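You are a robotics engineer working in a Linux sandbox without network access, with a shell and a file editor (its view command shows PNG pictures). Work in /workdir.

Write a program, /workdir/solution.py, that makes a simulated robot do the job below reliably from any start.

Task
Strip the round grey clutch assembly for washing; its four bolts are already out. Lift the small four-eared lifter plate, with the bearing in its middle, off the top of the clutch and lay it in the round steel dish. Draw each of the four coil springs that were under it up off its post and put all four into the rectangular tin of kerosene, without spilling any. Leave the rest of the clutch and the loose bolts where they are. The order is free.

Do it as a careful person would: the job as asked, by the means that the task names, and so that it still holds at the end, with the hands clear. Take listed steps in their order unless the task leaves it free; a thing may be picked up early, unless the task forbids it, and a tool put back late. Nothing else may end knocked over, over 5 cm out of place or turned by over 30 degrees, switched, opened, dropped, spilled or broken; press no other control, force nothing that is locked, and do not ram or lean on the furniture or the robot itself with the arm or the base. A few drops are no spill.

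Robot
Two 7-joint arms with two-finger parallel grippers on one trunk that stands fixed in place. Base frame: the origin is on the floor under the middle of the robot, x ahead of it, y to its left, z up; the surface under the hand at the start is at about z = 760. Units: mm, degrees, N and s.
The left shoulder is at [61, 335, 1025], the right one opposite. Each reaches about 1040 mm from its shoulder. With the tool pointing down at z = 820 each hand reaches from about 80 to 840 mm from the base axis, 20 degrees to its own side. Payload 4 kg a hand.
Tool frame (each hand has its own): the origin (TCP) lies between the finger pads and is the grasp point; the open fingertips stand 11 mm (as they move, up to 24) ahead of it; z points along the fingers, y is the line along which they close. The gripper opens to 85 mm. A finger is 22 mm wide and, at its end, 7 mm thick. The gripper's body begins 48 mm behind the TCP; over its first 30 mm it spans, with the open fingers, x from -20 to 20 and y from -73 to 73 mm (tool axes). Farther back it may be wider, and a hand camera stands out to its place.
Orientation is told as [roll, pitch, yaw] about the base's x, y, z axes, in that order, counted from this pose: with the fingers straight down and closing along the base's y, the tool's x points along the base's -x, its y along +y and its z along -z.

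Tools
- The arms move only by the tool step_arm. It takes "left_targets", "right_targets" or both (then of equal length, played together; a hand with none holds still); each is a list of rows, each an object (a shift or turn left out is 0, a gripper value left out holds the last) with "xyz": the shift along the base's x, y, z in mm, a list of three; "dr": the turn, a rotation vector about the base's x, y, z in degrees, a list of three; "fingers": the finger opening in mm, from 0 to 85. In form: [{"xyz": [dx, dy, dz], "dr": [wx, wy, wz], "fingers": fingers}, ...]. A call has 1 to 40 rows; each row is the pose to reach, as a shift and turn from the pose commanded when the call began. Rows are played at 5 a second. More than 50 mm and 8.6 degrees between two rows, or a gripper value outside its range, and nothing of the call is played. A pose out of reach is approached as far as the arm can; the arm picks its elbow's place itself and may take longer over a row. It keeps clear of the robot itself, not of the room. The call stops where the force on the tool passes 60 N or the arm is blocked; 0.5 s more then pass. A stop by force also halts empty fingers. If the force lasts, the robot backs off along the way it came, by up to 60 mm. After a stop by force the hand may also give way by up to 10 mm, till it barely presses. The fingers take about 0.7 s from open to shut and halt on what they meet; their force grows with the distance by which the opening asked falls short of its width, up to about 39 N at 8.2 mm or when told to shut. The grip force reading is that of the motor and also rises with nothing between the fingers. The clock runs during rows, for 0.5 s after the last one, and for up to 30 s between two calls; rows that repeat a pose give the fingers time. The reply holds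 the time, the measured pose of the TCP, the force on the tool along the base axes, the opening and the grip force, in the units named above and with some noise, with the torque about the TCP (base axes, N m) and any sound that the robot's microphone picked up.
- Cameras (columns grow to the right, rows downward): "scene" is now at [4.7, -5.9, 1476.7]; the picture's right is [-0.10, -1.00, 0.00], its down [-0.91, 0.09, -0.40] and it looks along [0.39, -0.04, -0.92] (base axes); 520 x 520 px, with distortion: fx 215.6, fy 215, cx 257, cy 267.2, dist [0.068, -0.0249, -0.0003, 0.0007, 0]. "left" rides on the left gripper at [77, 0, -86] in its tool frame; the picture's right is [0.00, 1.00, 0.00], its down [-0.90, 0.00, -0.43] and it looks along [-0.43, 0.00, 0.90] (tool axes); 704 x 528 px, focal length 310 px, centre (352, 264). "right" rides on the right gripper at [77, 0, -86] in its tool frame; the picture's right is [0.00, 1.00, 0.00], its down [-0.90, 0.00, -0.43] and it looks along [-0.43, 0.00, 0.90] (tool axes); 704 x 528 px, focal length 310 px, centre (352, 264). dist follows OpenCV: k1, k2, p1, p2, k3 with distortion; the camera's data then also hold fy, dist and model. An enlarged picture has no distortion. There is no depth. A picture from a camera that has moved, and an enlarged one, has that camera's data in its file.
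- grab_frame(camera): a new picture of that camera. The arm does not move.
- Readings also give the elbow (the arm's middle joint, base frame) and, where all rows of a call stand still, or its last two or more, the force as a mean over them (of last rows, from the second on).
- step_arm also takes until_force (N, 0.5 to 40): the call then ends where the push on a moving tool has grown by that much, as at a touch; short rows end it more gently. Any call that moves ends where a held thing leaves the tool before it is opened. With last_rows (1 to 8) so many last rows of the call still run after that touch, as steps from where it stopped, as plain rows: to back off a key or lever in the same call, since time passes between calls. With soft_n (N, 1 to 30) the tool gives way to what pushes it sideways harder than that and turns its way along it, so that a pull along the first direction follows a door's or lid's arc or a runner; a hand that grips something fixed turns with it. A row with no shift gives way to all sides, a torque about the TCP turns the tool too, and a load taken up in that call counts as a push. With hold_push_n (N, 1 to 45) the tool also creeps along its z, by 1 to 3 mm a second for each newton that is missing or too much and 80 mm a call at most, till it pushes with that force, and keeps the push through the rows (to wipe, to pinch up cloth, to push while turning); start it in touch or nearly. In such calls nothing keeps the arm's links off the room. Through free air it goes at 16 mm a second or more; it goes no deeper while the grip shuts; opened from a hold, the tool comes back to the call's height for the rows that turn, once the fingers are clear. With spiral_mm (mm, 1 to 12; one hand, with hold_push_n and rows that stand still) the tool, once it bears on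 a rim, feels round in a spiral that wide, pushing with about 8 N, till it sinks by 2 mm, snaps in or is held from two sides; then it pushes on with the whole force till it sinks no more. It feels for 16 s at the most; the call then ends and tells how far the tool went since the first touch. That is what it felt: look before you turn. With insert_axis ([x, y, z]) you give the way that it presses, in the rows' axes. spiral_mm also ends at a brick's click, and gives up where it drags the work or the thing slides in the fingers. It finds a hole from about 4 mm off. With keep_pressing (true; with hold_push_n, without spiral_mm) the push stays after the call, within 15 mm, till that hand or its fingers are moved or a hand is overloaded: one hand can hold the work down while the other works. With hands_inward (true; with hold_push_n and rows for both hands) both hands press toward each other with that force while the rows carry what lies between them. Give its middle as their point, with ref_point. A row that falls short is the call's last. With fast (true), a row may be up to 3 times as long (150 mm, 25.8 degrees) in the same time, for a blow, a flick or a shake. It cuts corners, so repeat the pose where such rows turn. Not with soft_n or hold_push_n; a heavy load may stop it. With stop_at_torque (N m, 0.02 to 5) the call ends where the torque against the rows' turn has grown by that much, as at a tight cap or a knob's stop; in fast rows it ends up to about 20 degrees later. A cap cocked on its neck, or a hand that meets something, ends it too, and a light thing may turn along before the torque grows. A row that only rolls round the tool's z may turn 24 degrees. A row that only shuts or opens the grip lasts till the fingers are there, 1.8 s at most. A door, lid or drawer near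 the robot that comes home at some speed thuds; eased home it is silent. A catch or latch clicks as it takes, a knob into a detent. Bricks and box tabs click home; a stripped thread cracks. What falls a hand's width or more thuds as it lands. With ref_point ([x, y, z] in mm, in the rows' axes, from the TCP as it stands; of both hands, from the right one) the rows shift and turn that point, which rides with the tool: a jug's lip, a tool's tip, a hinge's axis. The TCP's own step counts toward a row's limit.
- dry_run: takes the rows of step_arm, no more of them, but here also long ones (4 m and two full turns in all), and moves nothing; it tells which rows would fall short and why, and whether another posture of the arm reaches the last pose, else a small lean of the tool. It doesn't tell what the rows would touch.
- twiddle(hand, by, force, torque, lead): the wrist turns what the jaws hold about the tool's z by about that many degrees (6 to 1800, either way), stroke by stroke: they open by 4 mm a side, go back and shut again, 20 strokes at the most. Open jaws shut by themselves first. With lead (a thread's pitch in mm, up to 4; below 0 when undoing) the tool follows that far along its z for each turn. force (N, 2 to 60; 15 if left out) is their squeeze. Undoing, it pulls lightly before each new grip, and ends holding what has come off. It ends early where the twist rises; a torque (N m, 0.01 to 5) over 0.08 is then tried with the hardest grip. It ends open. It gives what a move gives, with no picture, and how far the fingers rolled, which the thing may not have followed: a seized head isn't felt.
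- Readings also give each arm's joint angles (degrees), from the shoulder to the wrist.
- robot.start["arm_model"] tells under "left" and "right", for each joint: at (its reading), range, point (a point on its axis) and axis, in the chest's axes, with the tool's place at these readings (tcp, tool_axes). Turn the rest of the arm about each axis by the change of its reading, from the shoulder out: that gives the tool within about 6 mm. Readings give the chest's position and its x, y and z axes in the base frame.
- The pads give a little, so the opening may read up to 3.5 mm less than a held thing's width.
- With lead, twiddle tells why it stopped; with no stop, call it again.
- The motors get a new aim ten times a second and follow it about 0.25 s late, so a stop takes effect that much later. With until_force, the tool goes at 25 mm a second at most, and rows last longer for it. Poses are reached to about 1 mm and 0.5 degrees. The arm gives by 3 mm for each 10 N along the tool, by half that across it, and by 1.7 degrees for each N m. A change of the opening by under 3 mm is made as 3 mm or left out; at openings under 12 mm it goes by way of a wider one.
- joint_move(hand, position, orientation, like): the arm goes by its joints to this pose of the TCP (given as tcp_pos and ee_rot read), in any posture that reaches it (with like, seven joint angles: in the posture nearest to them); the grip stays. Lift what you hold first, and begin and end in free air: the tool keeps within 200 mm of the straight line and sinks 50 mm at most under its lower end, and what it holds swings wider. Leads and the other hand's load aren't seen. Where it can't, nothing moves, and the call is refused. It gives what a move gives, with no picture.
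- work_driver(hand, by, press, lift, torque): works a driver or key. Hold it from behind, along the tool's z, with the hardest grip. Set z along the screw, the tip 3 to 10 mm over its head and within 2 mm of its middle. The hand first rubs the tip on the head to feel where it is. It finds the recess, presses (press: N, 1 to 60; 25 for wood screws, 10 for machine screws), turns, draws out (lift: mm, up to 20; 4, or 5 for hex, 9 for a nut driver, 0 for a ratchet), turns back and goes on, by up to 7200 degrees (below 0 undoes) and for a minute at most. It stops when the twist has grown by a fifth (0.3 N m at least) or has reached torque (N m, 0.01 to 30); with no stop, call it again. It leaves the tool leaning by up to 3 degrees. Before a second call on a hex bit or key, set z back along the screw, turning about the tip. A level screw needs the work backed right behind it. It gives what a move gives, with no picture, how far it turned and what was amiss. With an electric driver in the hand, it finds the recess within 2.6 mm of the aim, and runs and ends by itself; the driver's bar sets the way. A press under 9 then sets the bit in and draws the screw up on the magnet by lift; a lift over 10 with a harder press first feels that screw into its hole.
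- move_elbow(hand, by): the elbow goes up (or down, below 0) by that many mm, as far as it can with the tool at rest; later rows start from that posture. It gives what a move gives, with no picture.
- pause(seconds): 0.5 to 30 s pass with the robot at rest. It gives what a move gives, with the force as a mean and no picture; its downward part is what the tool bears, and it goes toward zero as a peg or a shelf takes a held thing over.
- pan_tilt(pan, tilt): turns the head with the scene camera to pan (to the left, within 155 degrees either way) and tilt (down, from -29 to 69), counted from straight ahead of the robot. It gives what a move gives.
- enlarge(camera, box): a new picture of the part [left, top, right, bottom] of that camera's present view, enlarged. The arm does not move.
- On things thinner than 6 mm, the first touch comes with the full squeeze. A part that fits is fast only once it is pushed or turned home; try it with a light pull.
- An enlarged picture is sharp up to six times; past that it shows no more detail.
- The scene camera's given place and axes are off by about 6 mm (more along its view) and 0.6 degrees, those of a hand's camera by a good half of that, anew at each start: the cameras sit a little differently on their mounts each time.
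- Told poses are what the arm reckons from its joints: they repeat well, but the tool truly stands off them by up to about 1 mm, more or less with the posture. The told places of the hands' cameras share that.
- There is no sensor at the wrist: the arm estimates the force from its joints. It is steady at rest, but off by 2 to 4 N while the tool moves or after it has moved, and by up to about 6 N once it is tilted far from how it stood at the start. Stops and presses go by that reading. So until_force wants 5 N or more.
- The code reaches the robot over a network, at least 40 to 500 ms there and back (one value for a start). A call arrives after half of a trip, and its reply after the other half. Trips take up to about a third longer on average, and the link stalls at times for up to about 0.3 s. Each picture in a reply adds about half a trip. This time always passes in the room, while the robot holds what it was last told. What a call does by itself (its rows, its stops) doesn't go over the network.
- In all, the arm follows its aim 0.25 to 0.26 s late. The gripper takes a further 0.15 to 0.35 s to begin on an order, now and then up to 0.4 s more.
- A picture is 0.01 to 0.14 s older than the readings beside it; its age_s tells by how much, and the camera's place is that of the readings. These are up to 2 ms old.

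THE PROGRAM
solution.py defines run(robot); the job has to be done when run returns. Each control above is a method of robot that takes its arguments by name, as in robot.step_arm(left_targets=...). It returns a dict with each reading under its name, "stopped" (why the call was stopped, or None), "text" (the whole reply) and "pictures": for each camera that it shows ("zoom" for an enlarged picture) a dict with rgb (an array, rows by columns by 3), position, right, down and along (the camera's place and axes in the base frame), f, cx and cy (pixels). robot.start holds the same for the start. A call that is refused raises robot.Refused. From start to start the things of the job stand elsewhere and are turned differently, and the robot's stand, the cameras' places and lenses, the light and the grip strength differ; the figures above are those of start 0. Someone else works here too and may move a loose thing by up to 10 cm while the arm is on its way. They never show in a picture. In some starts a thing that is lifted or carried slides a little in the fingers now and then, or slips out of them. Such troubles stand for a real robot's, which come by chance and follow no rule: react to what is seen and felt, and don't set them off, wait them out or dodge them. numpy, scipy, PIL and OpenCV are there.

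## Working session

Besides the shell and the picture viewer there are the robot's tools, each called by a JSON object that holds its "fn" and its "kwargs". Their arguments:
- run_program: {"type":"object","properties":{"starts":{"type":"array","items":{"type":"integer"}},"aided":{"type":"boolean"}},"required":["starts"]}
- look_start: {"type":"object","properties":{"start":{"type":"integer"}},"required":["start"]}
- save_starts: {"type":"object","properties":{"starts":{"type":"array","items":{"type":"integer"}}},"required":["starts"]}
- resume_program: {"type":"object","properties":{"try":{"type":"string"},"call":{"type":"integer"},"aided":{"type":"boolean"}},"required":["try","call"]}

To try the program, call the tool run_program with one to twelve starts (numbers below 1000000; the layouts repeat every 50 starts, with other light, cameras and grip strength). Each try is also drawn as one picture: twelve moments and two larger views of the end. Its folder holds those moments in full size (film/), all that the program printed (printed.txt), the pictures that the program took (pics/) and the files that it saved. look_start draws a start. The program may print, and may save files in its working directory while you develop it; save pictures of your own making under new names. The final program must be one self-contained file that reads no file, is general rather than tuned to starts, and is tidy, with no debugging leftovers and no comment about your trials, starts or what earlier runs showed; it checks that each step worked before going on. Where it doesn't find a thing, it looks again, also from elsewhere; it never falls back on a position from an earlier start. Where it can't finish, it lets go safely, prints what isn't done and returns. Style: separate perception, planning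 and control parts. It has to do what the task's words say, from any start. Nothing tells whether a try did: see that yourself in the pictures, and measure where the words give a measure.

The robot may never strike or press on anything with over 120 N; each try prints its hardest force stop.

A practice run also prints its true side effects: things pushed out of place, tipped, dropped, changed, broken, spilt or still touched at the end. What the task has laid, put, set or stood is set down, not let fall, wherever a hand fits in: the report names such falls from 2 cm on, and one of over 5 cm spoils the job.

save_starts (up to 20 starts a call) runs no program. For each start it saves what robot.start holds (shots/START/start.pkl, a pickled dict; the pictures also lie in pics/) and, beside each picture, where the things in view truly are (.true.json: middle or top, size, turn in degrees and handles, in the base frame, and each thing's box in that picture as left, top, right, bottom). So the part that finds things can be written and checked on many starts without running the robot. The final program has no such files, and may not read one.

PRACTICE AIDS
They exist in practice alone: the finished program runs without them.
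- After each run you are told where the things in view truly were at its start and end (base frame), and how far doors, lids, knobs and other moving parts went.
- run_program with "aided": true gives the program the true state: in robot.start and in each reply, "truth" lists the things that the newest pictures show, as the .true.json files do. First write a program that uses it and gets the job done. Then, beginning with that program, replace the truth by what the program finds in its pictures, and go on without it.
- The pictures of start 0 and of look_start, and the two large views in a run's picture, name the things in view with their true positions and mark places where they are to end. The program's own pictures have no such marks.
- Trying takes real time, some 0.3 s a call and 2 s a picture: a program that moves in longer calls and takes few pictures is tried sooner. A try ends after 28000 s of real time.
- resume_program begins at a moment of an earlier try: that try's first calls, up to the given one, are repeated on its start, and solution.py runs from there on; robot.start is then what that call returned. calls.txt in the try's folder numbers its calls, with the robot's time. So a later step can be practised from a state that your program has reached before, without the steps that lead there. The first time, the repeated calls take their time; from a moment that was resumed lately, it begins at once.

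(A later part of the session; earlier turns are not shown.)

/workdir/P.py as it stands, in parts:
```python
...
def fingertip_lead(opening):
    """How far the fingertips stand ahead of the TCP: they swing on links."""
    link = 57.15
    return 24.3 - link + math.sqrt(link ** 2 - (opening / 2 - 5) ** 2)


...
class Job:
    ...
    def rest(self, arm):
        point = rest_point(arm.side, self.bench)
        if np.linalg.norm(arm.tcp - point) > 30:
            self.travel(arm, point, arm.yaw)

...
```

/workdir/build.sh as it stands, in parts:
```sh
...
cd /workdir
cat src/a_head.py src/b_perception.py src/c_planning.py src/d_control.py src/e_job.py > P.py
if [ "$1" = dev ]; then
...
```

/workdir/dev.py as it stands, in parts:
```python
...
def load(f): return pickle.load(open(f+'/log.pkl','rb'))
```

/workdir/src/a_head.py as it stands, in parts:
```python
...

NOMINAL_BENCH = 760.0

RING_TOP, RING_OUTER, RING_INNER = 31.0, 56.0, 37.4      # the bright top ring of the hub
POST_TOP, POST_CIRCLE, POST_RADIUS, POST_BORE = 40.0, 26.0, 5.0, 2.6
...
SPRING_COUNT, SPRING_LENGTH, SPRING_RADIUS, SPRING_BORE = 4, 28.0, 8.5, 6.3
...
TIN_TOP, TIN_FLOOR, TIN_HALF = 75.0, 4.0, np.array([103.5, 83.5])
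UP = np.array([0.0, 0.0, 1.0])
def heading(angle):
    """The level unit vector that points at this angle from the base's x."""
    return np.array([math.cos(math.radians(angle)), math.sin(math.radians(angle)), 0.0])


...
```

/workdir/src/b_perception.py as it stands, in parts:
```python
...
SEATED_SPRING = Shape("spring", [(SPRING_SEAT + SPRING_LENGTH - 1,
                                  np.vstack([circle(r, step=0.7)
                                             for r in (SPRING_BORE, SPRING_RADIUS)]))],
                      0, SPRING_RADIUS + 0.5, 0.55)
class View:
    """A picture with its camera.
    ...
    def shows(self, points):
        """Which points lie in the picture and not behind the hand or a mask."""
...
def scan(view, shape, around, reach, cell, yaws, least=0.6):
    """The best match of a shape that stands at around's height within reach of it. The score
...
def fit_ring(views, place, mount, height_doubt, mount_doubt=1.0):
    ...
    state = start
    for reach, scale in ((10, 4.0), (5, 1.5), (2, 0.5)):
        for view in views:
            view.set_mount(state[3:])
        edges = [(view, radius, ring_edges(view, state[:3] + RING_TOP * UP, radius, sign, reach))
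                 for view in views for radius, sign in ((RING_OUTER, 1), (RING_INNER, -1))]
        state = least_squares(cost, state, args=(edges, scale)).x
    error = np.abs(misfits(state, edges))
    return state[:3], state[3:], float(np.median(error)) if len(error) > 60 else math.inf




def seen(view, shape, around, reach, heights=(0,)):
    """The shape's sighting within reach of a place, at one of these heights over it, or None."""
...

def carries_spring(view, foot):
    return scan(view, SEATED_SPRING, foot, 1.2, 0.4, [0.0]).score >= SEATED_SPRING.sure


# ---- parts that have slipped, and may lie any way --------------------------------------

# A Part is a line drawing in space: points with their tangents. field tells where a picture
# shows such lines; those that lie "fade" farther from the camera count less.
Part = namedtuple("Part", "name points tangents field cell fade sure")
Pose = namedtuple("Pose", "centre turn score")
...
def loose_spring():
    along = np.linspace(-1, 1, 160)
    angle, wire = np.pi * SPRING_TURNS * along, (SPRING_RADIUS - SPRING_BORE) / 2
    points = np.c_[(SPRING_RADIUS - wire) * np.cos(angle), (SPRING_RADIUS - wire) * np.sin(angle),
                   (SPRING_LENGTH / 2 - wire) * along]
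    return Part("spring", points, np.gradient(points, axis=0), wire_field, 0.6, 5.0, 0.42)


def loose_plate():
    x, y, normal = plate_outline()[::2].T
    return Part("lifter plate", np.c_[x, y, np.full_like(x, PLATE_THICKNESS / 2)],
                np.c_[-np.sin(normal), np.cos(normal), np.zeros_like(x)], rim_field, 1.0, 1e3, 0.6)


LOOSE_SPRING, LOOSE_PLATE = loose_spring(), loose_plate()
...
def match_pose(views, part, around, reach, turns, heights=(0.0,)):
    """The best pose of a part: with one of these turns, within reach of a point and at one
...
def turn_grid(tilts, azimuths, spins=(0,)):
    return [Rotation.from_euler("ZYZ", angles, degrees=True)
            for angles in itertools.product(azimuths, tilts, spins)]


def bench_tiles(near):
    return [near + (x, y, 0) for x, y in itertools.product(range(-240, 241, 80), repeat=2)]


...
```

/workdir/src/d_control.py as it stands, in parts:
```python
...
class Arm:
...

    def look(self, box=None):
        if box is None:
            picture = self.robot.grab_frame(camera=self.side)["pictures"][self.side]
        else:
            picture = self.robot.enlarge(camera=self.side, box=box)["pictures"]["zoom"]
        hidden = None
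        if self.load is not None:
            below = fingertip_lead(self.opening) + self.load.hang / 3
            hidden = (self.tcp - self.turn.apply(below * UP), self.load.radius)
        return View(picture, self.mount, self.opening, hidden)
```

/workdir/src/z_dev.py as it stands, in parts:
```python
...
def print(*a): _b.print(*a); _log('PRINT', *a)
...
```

```bash
cd /workdir && cat src/z_dev.py src/y_collect.py t13.py stats.py dev.py mont.py data.py; ls runs
```

```text
# ---------------------------------------------------------------- development wrapper
import pickle as _pickle, builtins as _b, time as _time, traceback as _tb
_F = open('log.txt', 'w')
_LOG = []
def _log(*a): _b.print(*a, file=_F, flush=True)
def print(*a): _b.print(*a); _log('PRINT', *a)
CONFIG = {}
#CONFIG#

class _Proxy:
    def __init__(s, r):
        s._r = r; s.start = r.start; s.Refused = r.Refused; s.last = r.start; s.n = 0; s.tag = ''
    def __getattr__(s, name):
        f = getattr(s._r, name)
        def call(**k):
            s.n += 1
            try: o = f(**k)
            except s.Refused as e:
                _log(s.n, name, 'REFUSED', e); raise
            if name in ('grab_frame', 'enlarge'):
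                _LOG.append((s.tag or _tb.extract_stack()[-4].name, k['camera'], s.last, o)); _log(s.n, name, k, len(_LOG) - 1)
            else:
                s.last = o
                h = 'left' if 'left_targets' in k or k.get('hand') == 'left' else 'right'
                extra = [l[:110] for l in o['text'].split('\n') if not l.startswith(('left', 'right', 'clock', 'chest', 'head', 'truth'))]
                who = '/'.join(x.name for x in _tb.extract_stack()[-5:-1] if x.name != '_play')
                _log(s.n, who, h[0], o['clock'], o[h + '_tcp_pos'], o[h + '_ee_rot'], 'F', o[h + '_wrist_force'], 'w', o[h + '_opening'], 'j', [round(j) for j in o[h + '_joint angles']], extra)
                if extra and not any('changed by as much' in e for e in extra): _b.print(s.n, who, o[h + '_tcp_pos'], [e[:70] for e in extra])
            return o
        return call

def DEV_DROP(job, arm):
    p = at_height(arm.tcp, job.bench)
    job.robot.tag = 'drop'
    for yaw, h in ((arm.yaw, 260), (arm.yaw, 160), (arm.yaw - 90 * np.sign(abs(arm.yaw) - 100) * SIDE_SIGN[arm.side], 160)):
        job.view_of(arm, p, yaw, h)
    job.robot.tag = ''

for _n in ('locate', 'still_there', 'fit_ring'):
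    def _wrap(f, n):
        def g(*a, **k):
            t = _time.process_time(); r = f(*a, **k)
            if n == 'fit_ring': _log('   ring', r[0].round(1), r[1].round(2), round(r[2], 2))
            else: _log('   ', n, a[1].name, None if r is None else (r.place.round(1), round(r.yaw, 1), round(r.score, 2)), 't%.1f' % (_time.process_time() - t))
            return r
        return g
    globals()[_n] = _wrap(globals()[_n], _n)

_run = run
def run(robot):
    p = _Proxy(robot)
    try: _run(p)
    finally:
        _b.print('clock', p.last['clock'], 'calls', p.n)
        if CONFIG.get('pickle', True): _pickle.dump(_LOG, open('log.pkl', 'wb'))

def _drop(job, arm, target, rng):
    """carry toward target and let go at a random point"""
    clear = job.clear_height(arm); w = arm.load.width
    start = arm.commanded
    up = np.linspace(start, at_height(start, clear), 4)[1:]
    n = math.ceil(level_distance(start, target) / 25)
    side = np.linspace(at_height(start, clear), at_height(target, clear), n + 1)[1:]
    turn = arm.turn
    if rng.random() < CONFIG.get('early', .25):
        pts = list(up[:int(rng.integers(1, 4))])
    else:
        arm.rise(clear, 20); turn = arm.turn
        pts = list(side[:int(rng.integers(1, max(2, int(n * CONFIG.get('far', .75))))) + 1])
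    rows = [{"xyz": (p - arm.commanded).tolist()} for p in pts]
    for r in rows[-2:]: r['fingers'] = min(85, w + 10)
    arm.load = None
    arm._note(job.robot.step_arm(**{arm.side + '_targets': rows}))
    job.robot.pause(seconds=2)

def _shoot(job, arm, name, known, k):
    p = at_height(arm.tcp, job.bench); sign = SIDE_SIGN[arm.side]; yaw = arm.yaw
    job.robot.tag = f'wide{k}'
    v = job.view_of(arm, p, yaw, 260)
    T = [t for t in _LOG[-1][3]['truth'] if t['name'] == name and all(np.linalg.norm(np.subtract(t['centre'], q)) > 3 for q in known)]
    job.robot.tag = f'tile{k}'
    for box in ([20, 20, 372, 284], [332, 20, 684, 284]): arm.look(box)
    _b.print('  ', name[-6:], 'hand', p[:2].round() - job.place_of(CLUTCH)[:2].round(), [(np.subtract(t['centre'], job.place_of(CLUTCH)).round().tolist(), t['tilt']) for t in T if name != 'worn clutch spring' or abs(t['centre'][2] - 785) > 1 or t['tilt'] > 3])
    for t in T:
        c = np.array(t['centre'], float); known.append(c)
        seated = name == 'worn clutch spring' and abs(c[2] - 785) <= 1 and t['tilt'] <= 3 and abs(level_distance(c, job.place_of(CLUTCH)) - 26) < 3
        if seated or c[2] < 750 or c[0] > 780: continue
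        job.robot.tag = f'close{k}'
        for y in (yaw, yaw - 90 * np.sign(abs(yaw) - 100) * sign):
            v = job.view_of(arm, at_height(c, job.bench), y, LOW_LOOK)
            u = v.pixels(c); arm.look([int(u[0] - 117), int(u[1] - 88), int(u[0] + 117), int(u[1] + 88)])
    job.robot.tag = ''

def _collect(robot):
    rng = np.random.default_rng(int(abs(robot.start['left_tcp_pos'][0] * 1000 + robot.start['pictures']['left']['rgb'].sum())) % 100000)
    job = Job(robot); job.survey()
    arm = job.arm_for(DISH)
    view, clutch = job.measure_clutch(arm, plate_yaw(arm.side))
    plate = seen(view, PLATE, clutch + POST_TOP * UP, 8)
    job.take(arm, plate_grasp(arm.side, plate, job.bench + RING_TOP))
    if CONFIG.get('plate', True):
        _drop(job, arm, job.place_of(DISH), rng)
        _shoot(job, arm, 'clutch lifter plate', [], 'p')
    else: job.deliver(arm, DISH, lambda dish: dish.place + DISH_FLOOR * UP)
    arm = job.arm_for(TIN); known = []
    for k in range(4):
        try:
            view, clutch = job.measure_clutch(arm, spring_yaw(arm.side, job.place_of(CLUTCH)))
            if seen(view, PLATE, clutch + POST_TOP * UP, 25): break
            feet = posts_with_springs(view, clutch)
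            if not feet: break
            job.take(arm, seated_spring_grasp(arm.side, feet[int(rng.integers(len(feet)))]))
            _drop(job, arm, job.place_of(TIN), rng)
            _shoot(job, arm, 'worn clutch spring', known, k)
        except Mishap as e: _b.print(e)
_run = _collect
import pickle,time,sys,itertools
from P import *
from multiprocessing import Pool
D=[d for d in pickle.load(open('strays.pkl','rb')) if sys.argv[1] in d['name'] and d['truth']['centre'][2]!=772]
def one(d):
    cv2.setNumThreads(1);c=np.array(d['truth']['centre'],float);p=at_height(d['hand'],760);R=[];t=time.time()
    spring='spring' in d['name'];part=LOOSE_SPRING if spring else LOOSE_PLATE
    rests=spring_rests(p,d['clutch']) if spring else plate_rests(p,d['clutch'],at_height(d['dish']['centre'],760))
    masks=[(np.add(s['centre'],[0,0,z]),10) for s in d['all'] if spring and abs(s['centre'][2]-785)<2 and s['tilt']<3 for z in(6,13)]
    vs=[View(d['wide'][k],d['mount'],85,masks) for k in(1,2)] if spring else [View(d['wide'][0],d['mount'],85)]
    for v in vs:
        for m,reach,turns in rests:
            if v.shows(m+np.array([[0,0,0],[1,1,0],[-1,1,0],[1,-1,0],[-1,-1,0]])*reach*.7).any(): R.append((match_pose([v],part,m,reach,turns),turns))
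    t1=time.time()-t
    tr=sorted([r for r in R if level_distance(r[0].centre,c)<9],key=lambda r:-r[0].score)
    tin=d['tin']
    def intin(q):
        e=q-tin['centre'];return abs(e@heading(tin['yaw']))<104 and abs(e@heading(tin['yaw']+90))<84
    fa=sorted([r[0] for r in R if min(level_distance(r[0].centre,s['centre']) for s in [d['truth']]+[s for s in d['all'] if not(abs(s['centre'][2]-785)<2 and s['tilt']<3)])>20 and not intin(r[0].centre)],key=lambda r:-r.score)
    s=f"{d['id']} tilt {d['truth']['tilt']} z {c[2]} false "+' '.join(f"{r.score:.2f}{(r.centre-d['clutch']).round()}" for r in fa[:2])+f" t {t1:.1f}"
    if tr:
        g,turns=tr[0];t=time.time()
        r=refine_pose([View(d['close'][k],d['mount'],85,masks) for k in(1,3,1,3)],part,g.centre,turns)
        s+=f" true {g.score:.2f} -> {r.score:.2f} err {(r.centre-c).round(1)} tilt {math.degrees(math.acos(min(1,abs(r.turn.apply(UP)[2])))):.0f} t {time.time()-t:.1f}"
    return s
for s in Pool(2).imap(one,D): print(s)
import sys,glob,re,collections,numpy as np
D=collections.defaultdict(list)
for pat in sys.argv[1:]:
  for f in sorted(glob.glob(f'runs/{pat}*/log.txt')):
    who=''
    for l in open(f):
        m=re.match(r'\d+ (\S+) [lr] ',l)
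        if m: who=m.group(1)
        m=re.match(r'\s+(locate|still_there) ([a-z ]+) (None|\(array.*, ([-\d.]+)\)) t',l)
        if m: D[m.group(1)+' '+m.group(2)+(' survey' if 'unfold' in who else '')].append((float(m.group(4)) if m.group(4) else 0,f))
        m=re.match(r'\s+ring .* ([\d.]+|inf)$',l)
        if m: D['ring'].append((float(m.group(1)),f))
for k,v in D.items():
    v.sort();s=np.array([x[0] for x in v]);print(f'{k:28s}',len(v),'low',s[:5],'med',np.median(s),'high',s[-3:],v[0][1].split('/')[1])
    if 'survey' in k: print('      ',np.histogram(s,np.arange(.3,1.01,.05))[0])
import pickle,numpy as np,cv2,glob
from mont import mont
def pic(p): return next(iter(p['pictures'].values()))
def proj(c,P):
    d=np.asarray(P)-c['position'];z=d@c['along']
    return np.stack([c['cx']+c['f']*(d@c['right'])/z,c['cy']+c['f']*(d@c['down'])/z],-1)
def rect(c,ctr,z,half,res):
    g=np.arange(-half,half+1e-6,res);X,Y=np.meshgrid(ctr[0]+g,ctr[1]-g)
    uv=proj(c,np.stack([X,Y,np.full_like(X,z)],-1)).astype(np.float32)
    return cv2.remap(c['rgb'][...,::-1].copy(),uv[...,0]-.5,uv[...,1]-.5,cv2.INTER_CUBIC)
def grid(im,half,res,step=10):
    im=im.copy()
    for v in np.arange(-(half//step)*step,half+1,step):
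        k=int(round((v+half)/res))
        cv2.line(im,(k,0),(k,8 if v%50 else 20),(0,255,255),1);cv2.line(im,(0,k),(8 if v%50 else 20,k),(0,255,255),1)
    return im
def T(p,name): 
    t=[t for t in p['truth'] if t['name']==name]
    return t[0] if t else None
def load(f): return pickle.load(open(f+'/log.pkl','rb'))
import cv2,sys,numpy as np
def mont(files,out,cols=3,crop=None,scale=1):
    ims=[]
    for f in files:
        im=cv2.imread(f) if isinstance(f,str) else f
        if crop: im=im[crop[1]:crop[3],crop[0]:crop[2]]
        im=cv2.resize(im,None,fx=scale,fy=scale,interpolation=cv2.INTER_CUBIC if scale>1 else cv2.INTER_AREA)
        if isinstance(f,str): cv2.putText(im,f.split('/')[-1],(3,14),0,0.5,(0,255,255),1)
        ims.append(im)
    h=max(i.shape[0] for i in ims);w=max(i.shape[1] for i in ims)
    rows=(len(ims)+cols-1)//cols
    M=np.zeros((rows*h,cols*w,3),np.uint8)
    for k,i in enumerate(ims):
        M[k//cols*h:k//cols*h+i.shape[0],k%cols*w:k%cols*w+i.shape[1]]=i
    cv2.imwrite(out,M)
from dev import *
from P import *
import re
def mounts(f):
    m={};h=None
    for l in open(f+'/log.txt'):
        k=re.search(r"camera': '(\w+)'",l)
        if k:h=k.group(1)
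        k=re.match(r'\s+ring \[.*?\] \[(.*?)\]',l)
        if k:m[h]=np.array(k.group(1).split(),float)
    return m
D=[]
for f in sorted(glob.glob('runs/009_*')):
    L=load(f);m=mounts(f)
    clutch=[T(l[3],'ribbed clutch hub') for l in L if T(l[3],'ribbed clutch hub')][0]['centre']
    tin=[T(l[3],'kerosene wash tin') for l in L if T(l[3],'kerosene wash tin')][0]
    dish=[T(l[3],'steel parts dish') for l in L if T(l[3],'steel parts dish')][0]
    i=0
    while i<len(L):
        l=L[i]
        if l[0].startswith('wide'): wide=L[i:i+3]
        if l[0].startswith('close'):
            h=l[1];name='clutch lifter plate' if l[0]=='closep' else 'worn clutch spring'
            z=pic(L[i+1][3]);S=[t for t in L[i][3]['truth'] if t['name']==name]
            if not S: S=[t for t in wide[0][3]['truth'] if t['name']==name]
            t=min(S,key=lambda t:np.linalg.norm(proj(z,t['centre'])-[352,264]))
            D.append(dict(id=f[-3:]+':%d'%(i+1),name=name,truth=t,all=S,mount=m[h],close=[pic(x[3]) for x in L[i:i+4]],wide=[pic(x[3]) for x in wide],clutch=at_height(clutch,760),tin=tin,dish=dish,hand=wide[0][2][h+'_tcp_pos']))
            i+=3
        i+=1
pickle.dump(D,open('strays.pkl','wb'))
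print(len(D),D[1]['truth'])
002_start0
003_start0
004_start0
004_start1
004_start2
004_start3
004_start4
004_start5
005_start10
005_start11
005_start12
005_start13
005_start14
005_start15
005_start16
005_start2
005_start6
005_start7
005_start8
005_start9
006_start2
006_start8
007_start50
007_start51
007_start52
007_start53
007_start54
007_start55
007_start56
007_start57
007_start58
007_start59
007_start60
007_start61
008_start56
009_start100
009_start101
009_start102
009_start103
009_start104
009_start105
009_start106
009_start107
009_start108
009_start109
009_start110
009_start111
```

View /workdir/start0/pics/000_left.png

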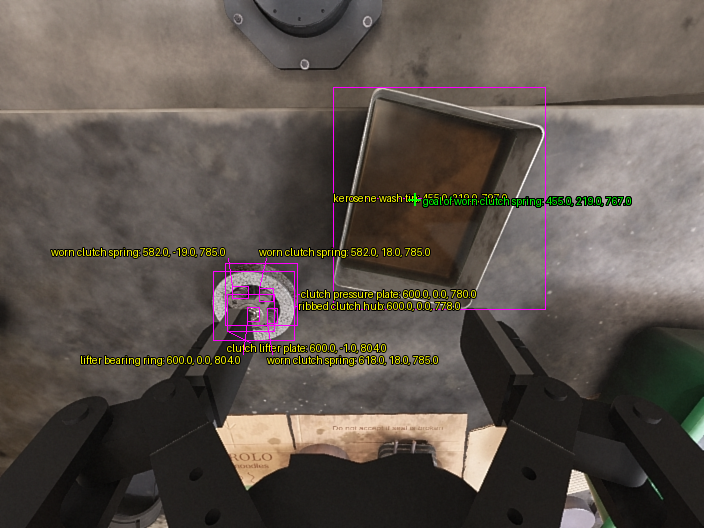

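```bash
cd /workdir && python3 -c "
import pickle,numpy as np
D=pickle.load(open('strays.pkl','rb'))
for d in D:
    c=np.array(d['truth']['centre'])-d['clutch'];print(d['id'],d['name'][-6:],c.round(),'r',round(np.hypot(*c[:2])),'tilt',d['truth']['tilt'])
print(D[1]['truth'])
"; cat runs/007_start50/log.txt | cut -c1-150 | head -60
```

```text
100:9  plate [ 55. -72.   6.] r 91 tilt 4
100:19 spring [-13.  63.   8.] r 64 tilt 90
100:27 spring [-73. 142.  12.] r 160 tilt 90
100:35 spring [-93. 166.  12.] r 190 tilt 90
100:43 spring [-91. 145.  12.] r 171 tilt 90
100:47 spring [-92. 174.  12.] r 197 tilt 90
101:9  plate [ 0.  0. 44.] r 0 tilt 0
102:9  plate [ -53. -241.    4.] r 247 tilt 180
102:19 spring [-147.  186.    8.] r 237 tilt 90
102:27 spring [ 3. 75. 14.] r 75 tilt 0
102:35 spring [-37. 120.  14.] r 126 tilt 0
102:43 spring [-14. 121.  14.] r 122 tilt 0
103:9  plate [-2. -4. 44.] r 4 tilt 0
104:9  plate [   7. -284.    4.] r 284 tilt 180
104:23 spring [-26.  -4.  33.] r 26 tilt 62
104:32 spring [ -5. -41.  39.] r 41 tilt 90
105:9  plate [ 0. -4. 44.] r 4 tilt 0
106:9  plate [ -33. -102.    4.] r 107 tilt 0
106:23 spring [-51. 116.  14.] r 127 tilt 0
106:31 spring [-8. 81.  8.] r 81 tilt 90
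107:9  plate [-21. -58.  26.] r 62 tilt 64
107:19 spring [-24.  61.  14.] r 66 tilt 0
107:27 spring [-37. 115.  12.] r 121 tilt 90
107:39 spring [-12. 120.  12.] r 121 tilt 90
108:9  plate [-20. -93.   4.] r 95 tilt 180
109:9  plate [-40. -74.  20.] r 84 tilt 29
109:19 spring [ 7. 25. 34.] r 26 tilt 54
109:27 spring [74. 49.  8.] r 89 tilt 90
109:36 spring [-40. 161.  14.] r 166 tilt 0
110:9  plate [ 118. -302.    4.] r 324 tilt 0
110:19 spring [  5. 184.  14.] r 184 tilt 0
110:27 spring [-14. 176.   8.] r 177 tilt 90
110:35 spring [13.  0. 30.] r 13 tilt 102
111:9  plate [  3. -88.   4.] r 88 tilt 0
111:19 spring [-25.  -6.  33.] r 26 tilt 7
111:31 spring [-13. 133.  14.] r 134 tilt 0
{'name': 'worn clutch spring', 'centre': [587.0, 63.0, 768.0], 'size': [18.0, 16.0, 28.0], 'yaw': -72.0, 'tilt': 90, 'foot_top_z': [760.0, 776.0]}
1 run/work/survey/unfold l 1.7 [540.5, 290.4, 1100.3] [-0.1, 0.1, 0.2] F [-0.8, -0.2, -0.4] w 85.2 j [-9, 25, -23, 66, 10, 91, 168] []
2 run/work/survey/unfold r 3.6 [539.8, -290.4, 1100.3] [0.0, -0.1, 0.0] F [-1.9, 1.4, 1.5] w 85.2 j [-9, 25, -23, 66, 10, 90, 168] []
3 grab_frame {'camera': 'left'} 0
    locate clutch (array([600.2,   2.2, 760. ]), 0.0, 0.89) t0.2
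    locate dish (array([735.6, 709.1, 760. ]), 0.0, 0.5) t0.2
    locate tin (array([455.6, 220.2, 760. ]), 167.6, 0.97) t0.8
4 grab_frame {'camera': 'right'} 1
    locate clutch (array([603. ,  -1.6, 760. ]), 0.0, 0.9) t0.2
    locate dish (array([ 597. , -442.7,  760. ]), 0.0, 0.79) t0.2
    locate tin (array([ 887.8, -121.8,  760. ]), 0.0, 0.52) t0.8
5 view_of/travel/glide r 8.2 [602.8, -448.4, 1020.1] [0.1, 0.3, -45.2] F [-1.1, -0.7, -0.3] w 85.2 j [-18, 36, -11, 61, 6, 84, 143] []
6 grab_frame {'camera': 'right'} 2
    locate dish (array([ 597. , -447.2,  760. ]), 0.0, 0.82) t0.2
7 view_of/travel/glide r 12.6 [588.5, -14.0, 959.6] [0.1, -0.3, -139.8] F [-1.5, -0.2, -0.3] w 85.2 j [34, 46, 8, 52, -6, 82, 12] []
8 grab_frame {'camera': 'right'} 3
    locate clutch (array([ 5.974e+02, -2.000e-01,  7.600e+02]), 0.0, 0.9) t0.0
9 view_of/travel/glide r 13.9 [568.8, -24.1, 875.7] [-0.3, 0.1, -139.7] F [0.3, -1.1, 1.8] w 85.2 j [35, 47, 9, 68, -7, 66, 14] []
10 grab_frame {'camera': 'right'} 4
    locate clutch (array([5.98e+02, 4.00e-01, 7.60e+02]), 0.0, 0.6) t0.1
11 view_of/travel/glide r 16.2 [591.8, -4.8, 1019.1] [0.1, 0.1, -140.2] F [-0.4, 0.5, 1.1] w 85.2 j [34, 47, 9, 40, -6, 93, 11] []
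12 grab_frame {'camera': 'right'} 5
    locate clutch (array([597.4,  -0.8, 760. ]), 0.0, 0.92) t0.1
13 view_of/travel/glide r 19.5 [621.0, -28.3, 874.5] [-0.1, 0.0, -49.5] F [-1.1, 1.1, 0.3] w 85.2 j [25, 54, -9, 54, 8, 73, 98] []
14 grab_frame {'camera': 'right'} 6
    locate clutch (array([599.6,  -2.7, 760. ]), 0.0, 0.67) t0.1
15 view_of/travel/glide r 21.1 [602.0, -6.7, 1019.7] [0.0, 0.0, -49.6] F [-1.5, -0.4, -1.5] w 85.2 j [28, 50, -10, 35, 7, 96, 97] []
16 grab_frame {'camera': 'right'} 7
    locate clutch (array([601. ,  -2.2, 760. ]), 0.0, 0.93) t0.1
   ring [ 5.999e+02 -1.000e-01  7.593e+02] [ 1.77 -1.31 -4.07  0.06  0.03  0.02] 0.23
    locate lifter plate (array([ 5.999e+02, -1.000e-01,  7.993e+02]), 45.1, 0.79) t0.2
17 take/travel/glide r 22.9 [600.2, -0.1, 874.7] [-0.1, -0.1, -45.2] F [-0.6, -0.3, 1.3] w 85.2 j [27, 53, -11, 55, 9, 73, 98] []
18 stow_plate/take/lower r 27.9 [600.0, 0.5, 802.7] [0.1, 0.0, -45.2] F [-0.5, 0.9, -0.2] w 85.2 j [27, 58, -10, 60, 9, 63, 98] ['stopped in row 22 (r
19 stow_plate/take/rise r 28.9 [599.9, 0.4, 813.8] [0.0, 0.0, -45.2] F [-1.5, -0.2, -1.5] w 85.2 j [27, 57, -10, 59, 9, 65, 98] []
20 work/stow_plate/take/set_fingers r 31.1 [600.0, 0.6, 814.3] [0.0, -0.1, -45.2] F [-1.1, 0.5, -0.1] w 70.5 j [27, 57, -10, 59, 9, 65, 98] []
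21 stow_plate/take/rise r 32.5 [599.9, 0.0, 827.9] [0.1, 0.0, -45.2] F [-0.5, -0.1, -0.5] w 70.5 j [27, 56, -10, 59, 9, 66, 98] []
22 deliver/travel/rise r 33.8 [599.3, -0.0, 876.1] [0.0, 0.0, -45.2] F [0.7, -1.0, -0.2] w 70.5 j [27, 53, -10, 55, 9, 72, 99] []
23 deliver/travel/glide r 38.2 [607.5, -457.4, 876.0] [0.1, 0.0, -45.2] F [-0.5, 0.9, -1.8] w 70.5 j [-20, 43, -12, 75, 9, 62, 142] []
24 grab_frame {'camera': 'right'} 8
    still_there dish (array([ 595.1, -444.4,  761.4]), 0.0, 0.73) t0.0
25 set_down/travel/glide r 39.1 [595.2, -444.9, 877.3] [0.0, -0.2, -45.2] F [-1.2, -1.8, -1.1] w 70.5 j [-19, 42, -12, 79, 9, 60, 140] []
26 deliver/set_down/lower r 44.7 [595.0, -445.1, 790.4] [0.0, -0.1, -45.2] F [-1.0, -0.4, 2.3] w 70.5 j [-19, 48, -11, 83, 11, 49, 138] ['stopped in r
27 deliver/set_down/release/set_fingers r 46.1 [595.0, -445.1, 790.3] [0.0, -0.1, -45.2] F [-1.2, -0.5, 2.1] w 85.2 j [-19, 48, -11, 83, 11, 49, 138] 
28 deliver/set_down/rise r 47.9 [595.3, -444.4, 876.8] [0.1, -0.1, -45.2] F [0.8, -0.3, 0.2] w 85.2 j [-20, 42, -13, 79, 10, 60, 139] []
29 view_of/travel/glide r 48.8 [614.8, -464.1, 921.5] [-0.1, 0.2, -45.2] F [0.3, 0.3, -0.3] w 85.2 j [-21, 42, -14, 69, 10, 70, 142] []
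30 grab_frame {'camera': 'right'} 9
    locate dish (array([ 595.9, -444.4,  761.4]), 0.0, 0.77) t0.1
    locate lifter plate (array([ 594.6, -445.3,  775.4]), 44.4, 0.8) t0.3
31 rest/travel/glide r 51.3 [539.0, -289.6, 1102.1] [0.0, 0.1, -45.2] F [-1.8, -0.2, -0.7] w 85.2 j [-6, 24, -18, 66, 7, 90, 124] []
32 view_of/travel/glide l 53.3 [460.5, 225.4, 1021.7] [0.3, -0.2, 45.1] F [0.7, 1.9, 1.4] w 85.2 j [2, 17, -17, 92, 6, 72, 115] []
33 grab_frame {'camera': 'left'} 10
    locate tin (array([453.6, 218.9, 761.4]), 167.6, 0.92) t0.4
34 view_of/travel/glide l 55.8 [610.3, 16.3, 960.8] [-0.1, -0.1, 58.4] F [-1.5, -0.7, 0.3] w 85.2 j [25, 50, -13, 45, 10, 85, 87] []
35 grab_frame {'camera': 'left'} 11
    locate clutch (array([ 5.971e+02, -1.000e-01,  7.614e+02]), 0.0, 0.98) t0.0
36 view_of/travel/glide l 57.1 [616.4, 31.6, 876.7] [-0.3, 0.2, 58.4] F [-1.0, 1.0, 0.3] w 85.2 j [23, 53, -13, 56, 11, 72, 88] []
37 grab_frame {'camera': 'left'} 12
    locate clutch (array([596.5,   0.8, 761.4]), 0.0, 0.89) t0.1
38 view_of/travel/glide l 60.5 [564.8, 19.7, 876.7] [0.3, 0.1, 148.6] F [0.8, 0.8, -1.8] w 85.2 j [35, 46, 8, 68, -7, 66, 5] []
39 grab_frame {'camera': 'left'} 13
    locate clutch (array([600.1,  -4. , 761.4]), 0.0, 0.87) t0.1
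```

```bash
cd /workdir && cp -r src src_bak1 && python3 - <<'X'
import re
p='src/b_perception.py';s=open(p).read()
s=s.replace("if len(error) > 60 else math.inf\n\n\n\n\n","if len(error) > 60 else math.inf\n\n\n")
s=s.replace('''def carries_spring(view, foot):
    return scan(view, SEATED_SPRING, foot, 1.2, 0.4, [0.0]).score >= SEATED_SPRING.sure
''','''def carries_spring(view, foot):
    return scan(view, SEATED_SPRING, foot, 1.2, 0.4, [0.0]).score >= SEATED_SPRING.sure


def inside_tin(point, tin, margin=0.0):
    offsets = [abs((point - tin.place) @ heading(tin.yaw + angle)) for angle in (0, 90)]
    return bool(np.all(offsets < TIN_HALF + margin))
''')
i=s.index('def bench_tiles(near):')
s=s[:i]+'''# A rest is a way in which a fallen part may lie: its middle is within reach of a point and
# at one of some heights over it, and it has one of the turns.
Rest = namedtuple("Rest", "around reach turns heights")
STANDING, LYING = turn_grid([0], [0]), turn_grid([90], range(0, 180, 10))
PLATE_SPINS = np.arange(0, 90, 7.5)


def rests_on_bench(part, bench):
    ways = [(3.0, turn_grid([0], [0], np.arange(0, 90, 4)))] if part is LOOSE_PLATE \\
        else [(SPRING_LENGTH / 2, STANDING), (SPRING_RADIUS, LYING)]
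    return [Rest(np.array([x, y, bench + height]), 42, turns, [0.0]) for height, turns in ways
            for x in np.arange(NEAREST_X, FARTHEST_X, 80) for y in np.arange(-640, 641, 80)]


def spring_rests_on_clutch(clutch):
    turns = STANDING + LYING + turn_grid(range(15, 90, 15), range(0, 360, 15))
    return [Rest(clutch + 35 * heading(45 + 90 * k) + RING_TOP * UP, 26, turns, [-2, 3, 8])
            for k in range(4)]


def plate_rests_at(foot, radius, rim, floor):
    """On a round thing's floor, flat or askew, or leaning on its rim from outside."""
    turns = turn_grid([0], [0], PLATE_SPINS) + turn_grid([12, 24], range(0, 360, 45), PLATE_SPINS)
    rests = [Rest(foot + floor * UP, radius - 15, turns, [-3, 2, 7])]
    for azimuth, tilt in itertools.product(range(0, 360, 20), range(18, 80, 11)):
        run, rise, _ = heading(tilt)
        height = 3 + 31 * rise
        out = radius + min(((rim - height) * run + 3) / rise, 33 * run)
        rests.append(Rest(foot + out * heading(azimuth) + height * UP, 15,
                          turn_grid([tilt], [azimuth - 7, azimuth + 7], PLATE_SPINS), [-2, 2]))
    return rests


def likely_poses(views, part, rests):
    """The best pose for each rest that the views show, with its rest, the likeliest first."""
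    corners = np.array([(0, 0, 0), (1, 1, 0), (1, -1, 0), (-1, 1, 0), (-1, -1, 0)]) * 0.7
    found = [(match_pose(views, part, *rest), rest) for rest in rests
             if any(view.shows(rest.around + rest.reach * corners).any() for view in views)]
    return sorted((pair for pair in found if pair[0].score >= part.likely),
                  key=lambda pair: -pair[0].score)
'''
s=s.replace('''# shows such lines; those that lie "fade" farther from the camera count less.
Part = namedtuple("Part", "name points tangents field cell fade sure")''','''# shows such lines; those that lie "fade" farther from the camera count less. From the score
# "likely" on, a match is worth a closer look.
Part = namedtuple("Part", "name points tangents field cell fade likely sure")''')
s=s.replace('''    return Part("spring", points, np.gradient(points, axis=0), wire_field, 0.6, 5.0, 0.42)''','''    return Part("spring", points, np.gradient(points, axis=0), wire_field, 0.6, 5.0, 0.33, 0.65)''')
s=s.replace('''np.zeros_like(x)], rim_field, 1.0, 1e3, 0.6)''','''np.zeros_like(x)], rim_field,
                1.0, 1e3, 0.5, 0.62)''')
open(p,'w').write(s)

p='src/a_head.py';s=open(p).read()
s=s.replace("NOMINAL_BENCH = 760.0\n","NOMINAL_BENCH = 760.0\nNEAREST_X, FARTHEST_X = 360.0, 800.0                      # the hands' working strip\n")
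open(p,'w').write(s)

p='src/d_control.py';s=open(p).read()
i=s.index('    def look(self, box=None):')
s=s[:i]+'''    def look(self, box=None, masks=()):
        """A picture from the hand's camera, or an enlarged one of this part of it."""
        if box is None:
            picture = self.robot.grab_frame(camera=self.side)["pictures"][self.side]
        else:
            picture = self.robot.enlarge(camera=self.side, box=box)["pictures"]["zoom"]
        if self.load is not None:
            below = fingertip_lead(self.opening) + self.load.hang / 3
            masks = [(self.tcp - self.turn.apply(below * UP), 1.25 * self.load.radius)]
        return View(picture, self.mount, self.opening, masks)
'''
open(p,'w').write(s)
X
git -C /workdir status 2>/dev/null | head -1; grep -n "1.25\|hidden" src_bak1/*.py | head; python3 - <<'X'
import sys;sys.path.insert(0,'/workdir')
import os;os.chdir('/workdir')
from dev import *
L=load('runs/009_start100')
seen={}
for l in L[:12]:
    for t in l[3]['truth']: seen.setdefault(t['name'],t)
for k,t in seen.items(): print(k,t['centre'],t['size'],t.get('foot_top_z'))
X
```

```text
src_bak1/b_perception.py:64:    count as hidden, such as what the fingers hold.
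src_bak1/c_planning.py:21:    return np.array([60.0, 330.0 * SIDE_SIGN[side], 1025.0])
src_bak1/d_control.py:120:        hidden = None
src_bak1/d_control.py:123:            hidden = (self.tcp - self.turn.apply(below * UP), self.load.radius)
src_bak1/d_control.py:124:        return View(picture, self.mount, self.opening, hidden)
clutch lifter plate [600.0, -1.0, 804.0] [54.0, 55.0, 8.0] [800.0, 808.0]Traceback (most recent call last):
  File "<stdin>", line 8, in <module>
KeyError: 'centre'
```

```bash
cd /workdir && python3 - <<'X'
from dev import *
import glob
for f in sorted(glob.glob('runs/009_*'))[:12:4]:
    L=load(f)
    seen={}
    for l in L:
        for t in l[3]['truth']: seen.setdefault(t['name'],t)
    print(f)
    for k,t in seen.items(): print('  ',k,t.get('centre',t.get('top')),t.get('size'))
X
cat t8.py | head -30
```

```text
runs/009_start100
   clutch lifter plate [600.0, -1.0, 804.0] [54.0, 55.0, 8.0]
   parts dish [596.0, -445.0, 774.0] [94.0, 94.0]
   worn clutch spring [618.0, -19.0, 785.0] [18.0, 16.0, 28.0]
   kerosene wash tin [455.0, 219.0, 797.0] [210.0, 170.0, 75.0]
   steel parts dish [596.0, -445.0, 781.0] [150.0, 146.0, 42.0]
   clutch bolt [740.0, -119.0, 771.0] [13.0, 13.0, 22.0]
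   lifter bearing ring [600.0, 0.0, 804.0] None
   ribbed clutch hub [600.0, 0.0, 778.0] [112.0, 112.0, 26.0]
   clutch pressure plate [600.0, 0.0, 780.0] [111.0, 111.0, 40.0]
   main bearing ring [982.0, 76.0, 886.0] None
   crankshaft [982.0, 76.0, 883.0] [107.0, 107.0, 214.0]
   connecting rod [991.0, 39.0, 851.0] None
   cylinder head [967.0, 243.0, 806.0] [121.0, 159.0, 85.0]
runs/009_start104
   clutch lifter plate [550.0, 49.0, 804.0] [54.0, 55.0, 8.0]
   parts dish [653.0, -257.0, 774.0] [94.0, 94.0]
   worn clutch spring [568.0, 32.0, 785.0] [18.0, 16.0, 28.0]
   kerosene wash tin [596.0, 307.0, 797.0] [210.0, 170.0, 75.0]
   steel parts dish [653.0, -257.0, 781.0] [150.0, 146.0, 42.0]
   lifter bearing ring [550.0, 50.0, 804.0] None
   ribbed clutch hub [550.0, 50.0, 778.0] [112.0, 112.0, 26.0]
   clutch pressure plate [550.0, 50.0, 780.0] [111.0, 111.0, 40.0]
   clutch bolt [690.0, -69.0, 771.0] [13.0, 13.0, 22.0]
   main bearing ring [932.0, 126.0, 886.0] None
   crankshaft [932.0, 126.0, 883.0] [107.0, 107.0, 214.0]
   connecting rod [941.0, 89.0, 851.0] None
   slide sandal [998.0, -260.0, 798.0] [270.0, 116.0, 75.0]
   flywheel rotor [932.0, 126.0, 786.0] [109.0, 109.0, 45.0]
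runs/009_start108
   clutch lifter plate [600.0, 49.0, 804.0] [54.0, 55.0, 8.0]
   parts dish [491.0, -210.0, 774.0] [94.0, 94.0]
   worn clutch spring [618.0, 31.0, 785.0] [18.0, 16.0, 28.0]
   kerosene wash tin [478.0, 317.0, 797.0] [210.0, 170.0, 75.0]
   steel parts dish [491.0, -210.0, 781.0] [150.0, 146.0, 42.0]
   lifter bearing ring [600.0, 50.0, 804.0] None
   ribbed clutch hub [600.0, 50.0, 778.0] [112.0, 112.0, 26.0]
   clutch pressure plate [600.0, 50.0, 780.0] [111.0, 111.0, 40.0]
   clutch bolt [740.0, -69.0, 771.0] [13.0, 13.0, 22.0]
   main bearing ring [982.0, 126.0, 886.0] None
   crankshaft [982.0, 126.0, 883.0] [107.0, 107.0, 214.0]
   connecting rod [991.0, 89.0, 851.0] None
   flywheel rotor [982.0, 126.0, 786.0] [109.0, 109.0, 45.0]
from dev import *
from P import *
import re,collections
from multiprocessing import Pool
def mounts(f):
    m={};h=None
    for l in open(f+'/log.txt'):
        k=re.search(r"camera': '(\w+)'",l)
        if k:h=k.group(1)
        k=re.match(r'\s+ring \[.*?\] \[(.*?)\]',l)
        if k:m[h]=np.array(k.group(1).split(),float)
    return m
def one(f):
    L=load(f);out=[];m=mounts(f);rng=np.random.default_rng(0)
    txt=open(f+'/log.txt').read().split('\n')
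    for i,l in enumerate(txt):
        k=re.match(r"\d+ grab_frame .* (\d+)$",l)
        if not k: continue
        tag,h,o,p=L[int(k.group(1))];n=txt[i+1]
        k=re.search(r'array\(\[(.*?)\]\), ([-\d.]+), ([\d.]+)',n)
        if not k: continue
        place=np.array(k.group(1).split(','),float);yaw=float(k.group(2))
        if tag=='view_of_clutch' and float(k.group(3))<.9:
            v=View(pic(p),opening=85)
            out.append(('clutch',max(locate(v,CLUTCH,place+d*UP,140).score for d in(-6,-3,0,3,6))))
            out.append(('FALSEclutch',max(locate(v,CLUTCH,place+d*UP+200*heading(o[h+'_ee_rot'][2]+90),120).score for d in(-6,-3,0,3,6))))
        if 'still_there' in n:
            sh=TIN if 'tin' in n else DISH;tcp=np.array(o[h+'_tcp_pos'])
            v=View(pic(p),m[h],o[h+'_opening'],(tcp-(31 if sh is TIN else 16)*UP,14 if sh is TIN else 36))
            f=lambda pl,y:scan(v,sh,pl,6,sh.radius/80,y+np.linspace(-2,2,5) if sh.period else [0],least=.35).score
```

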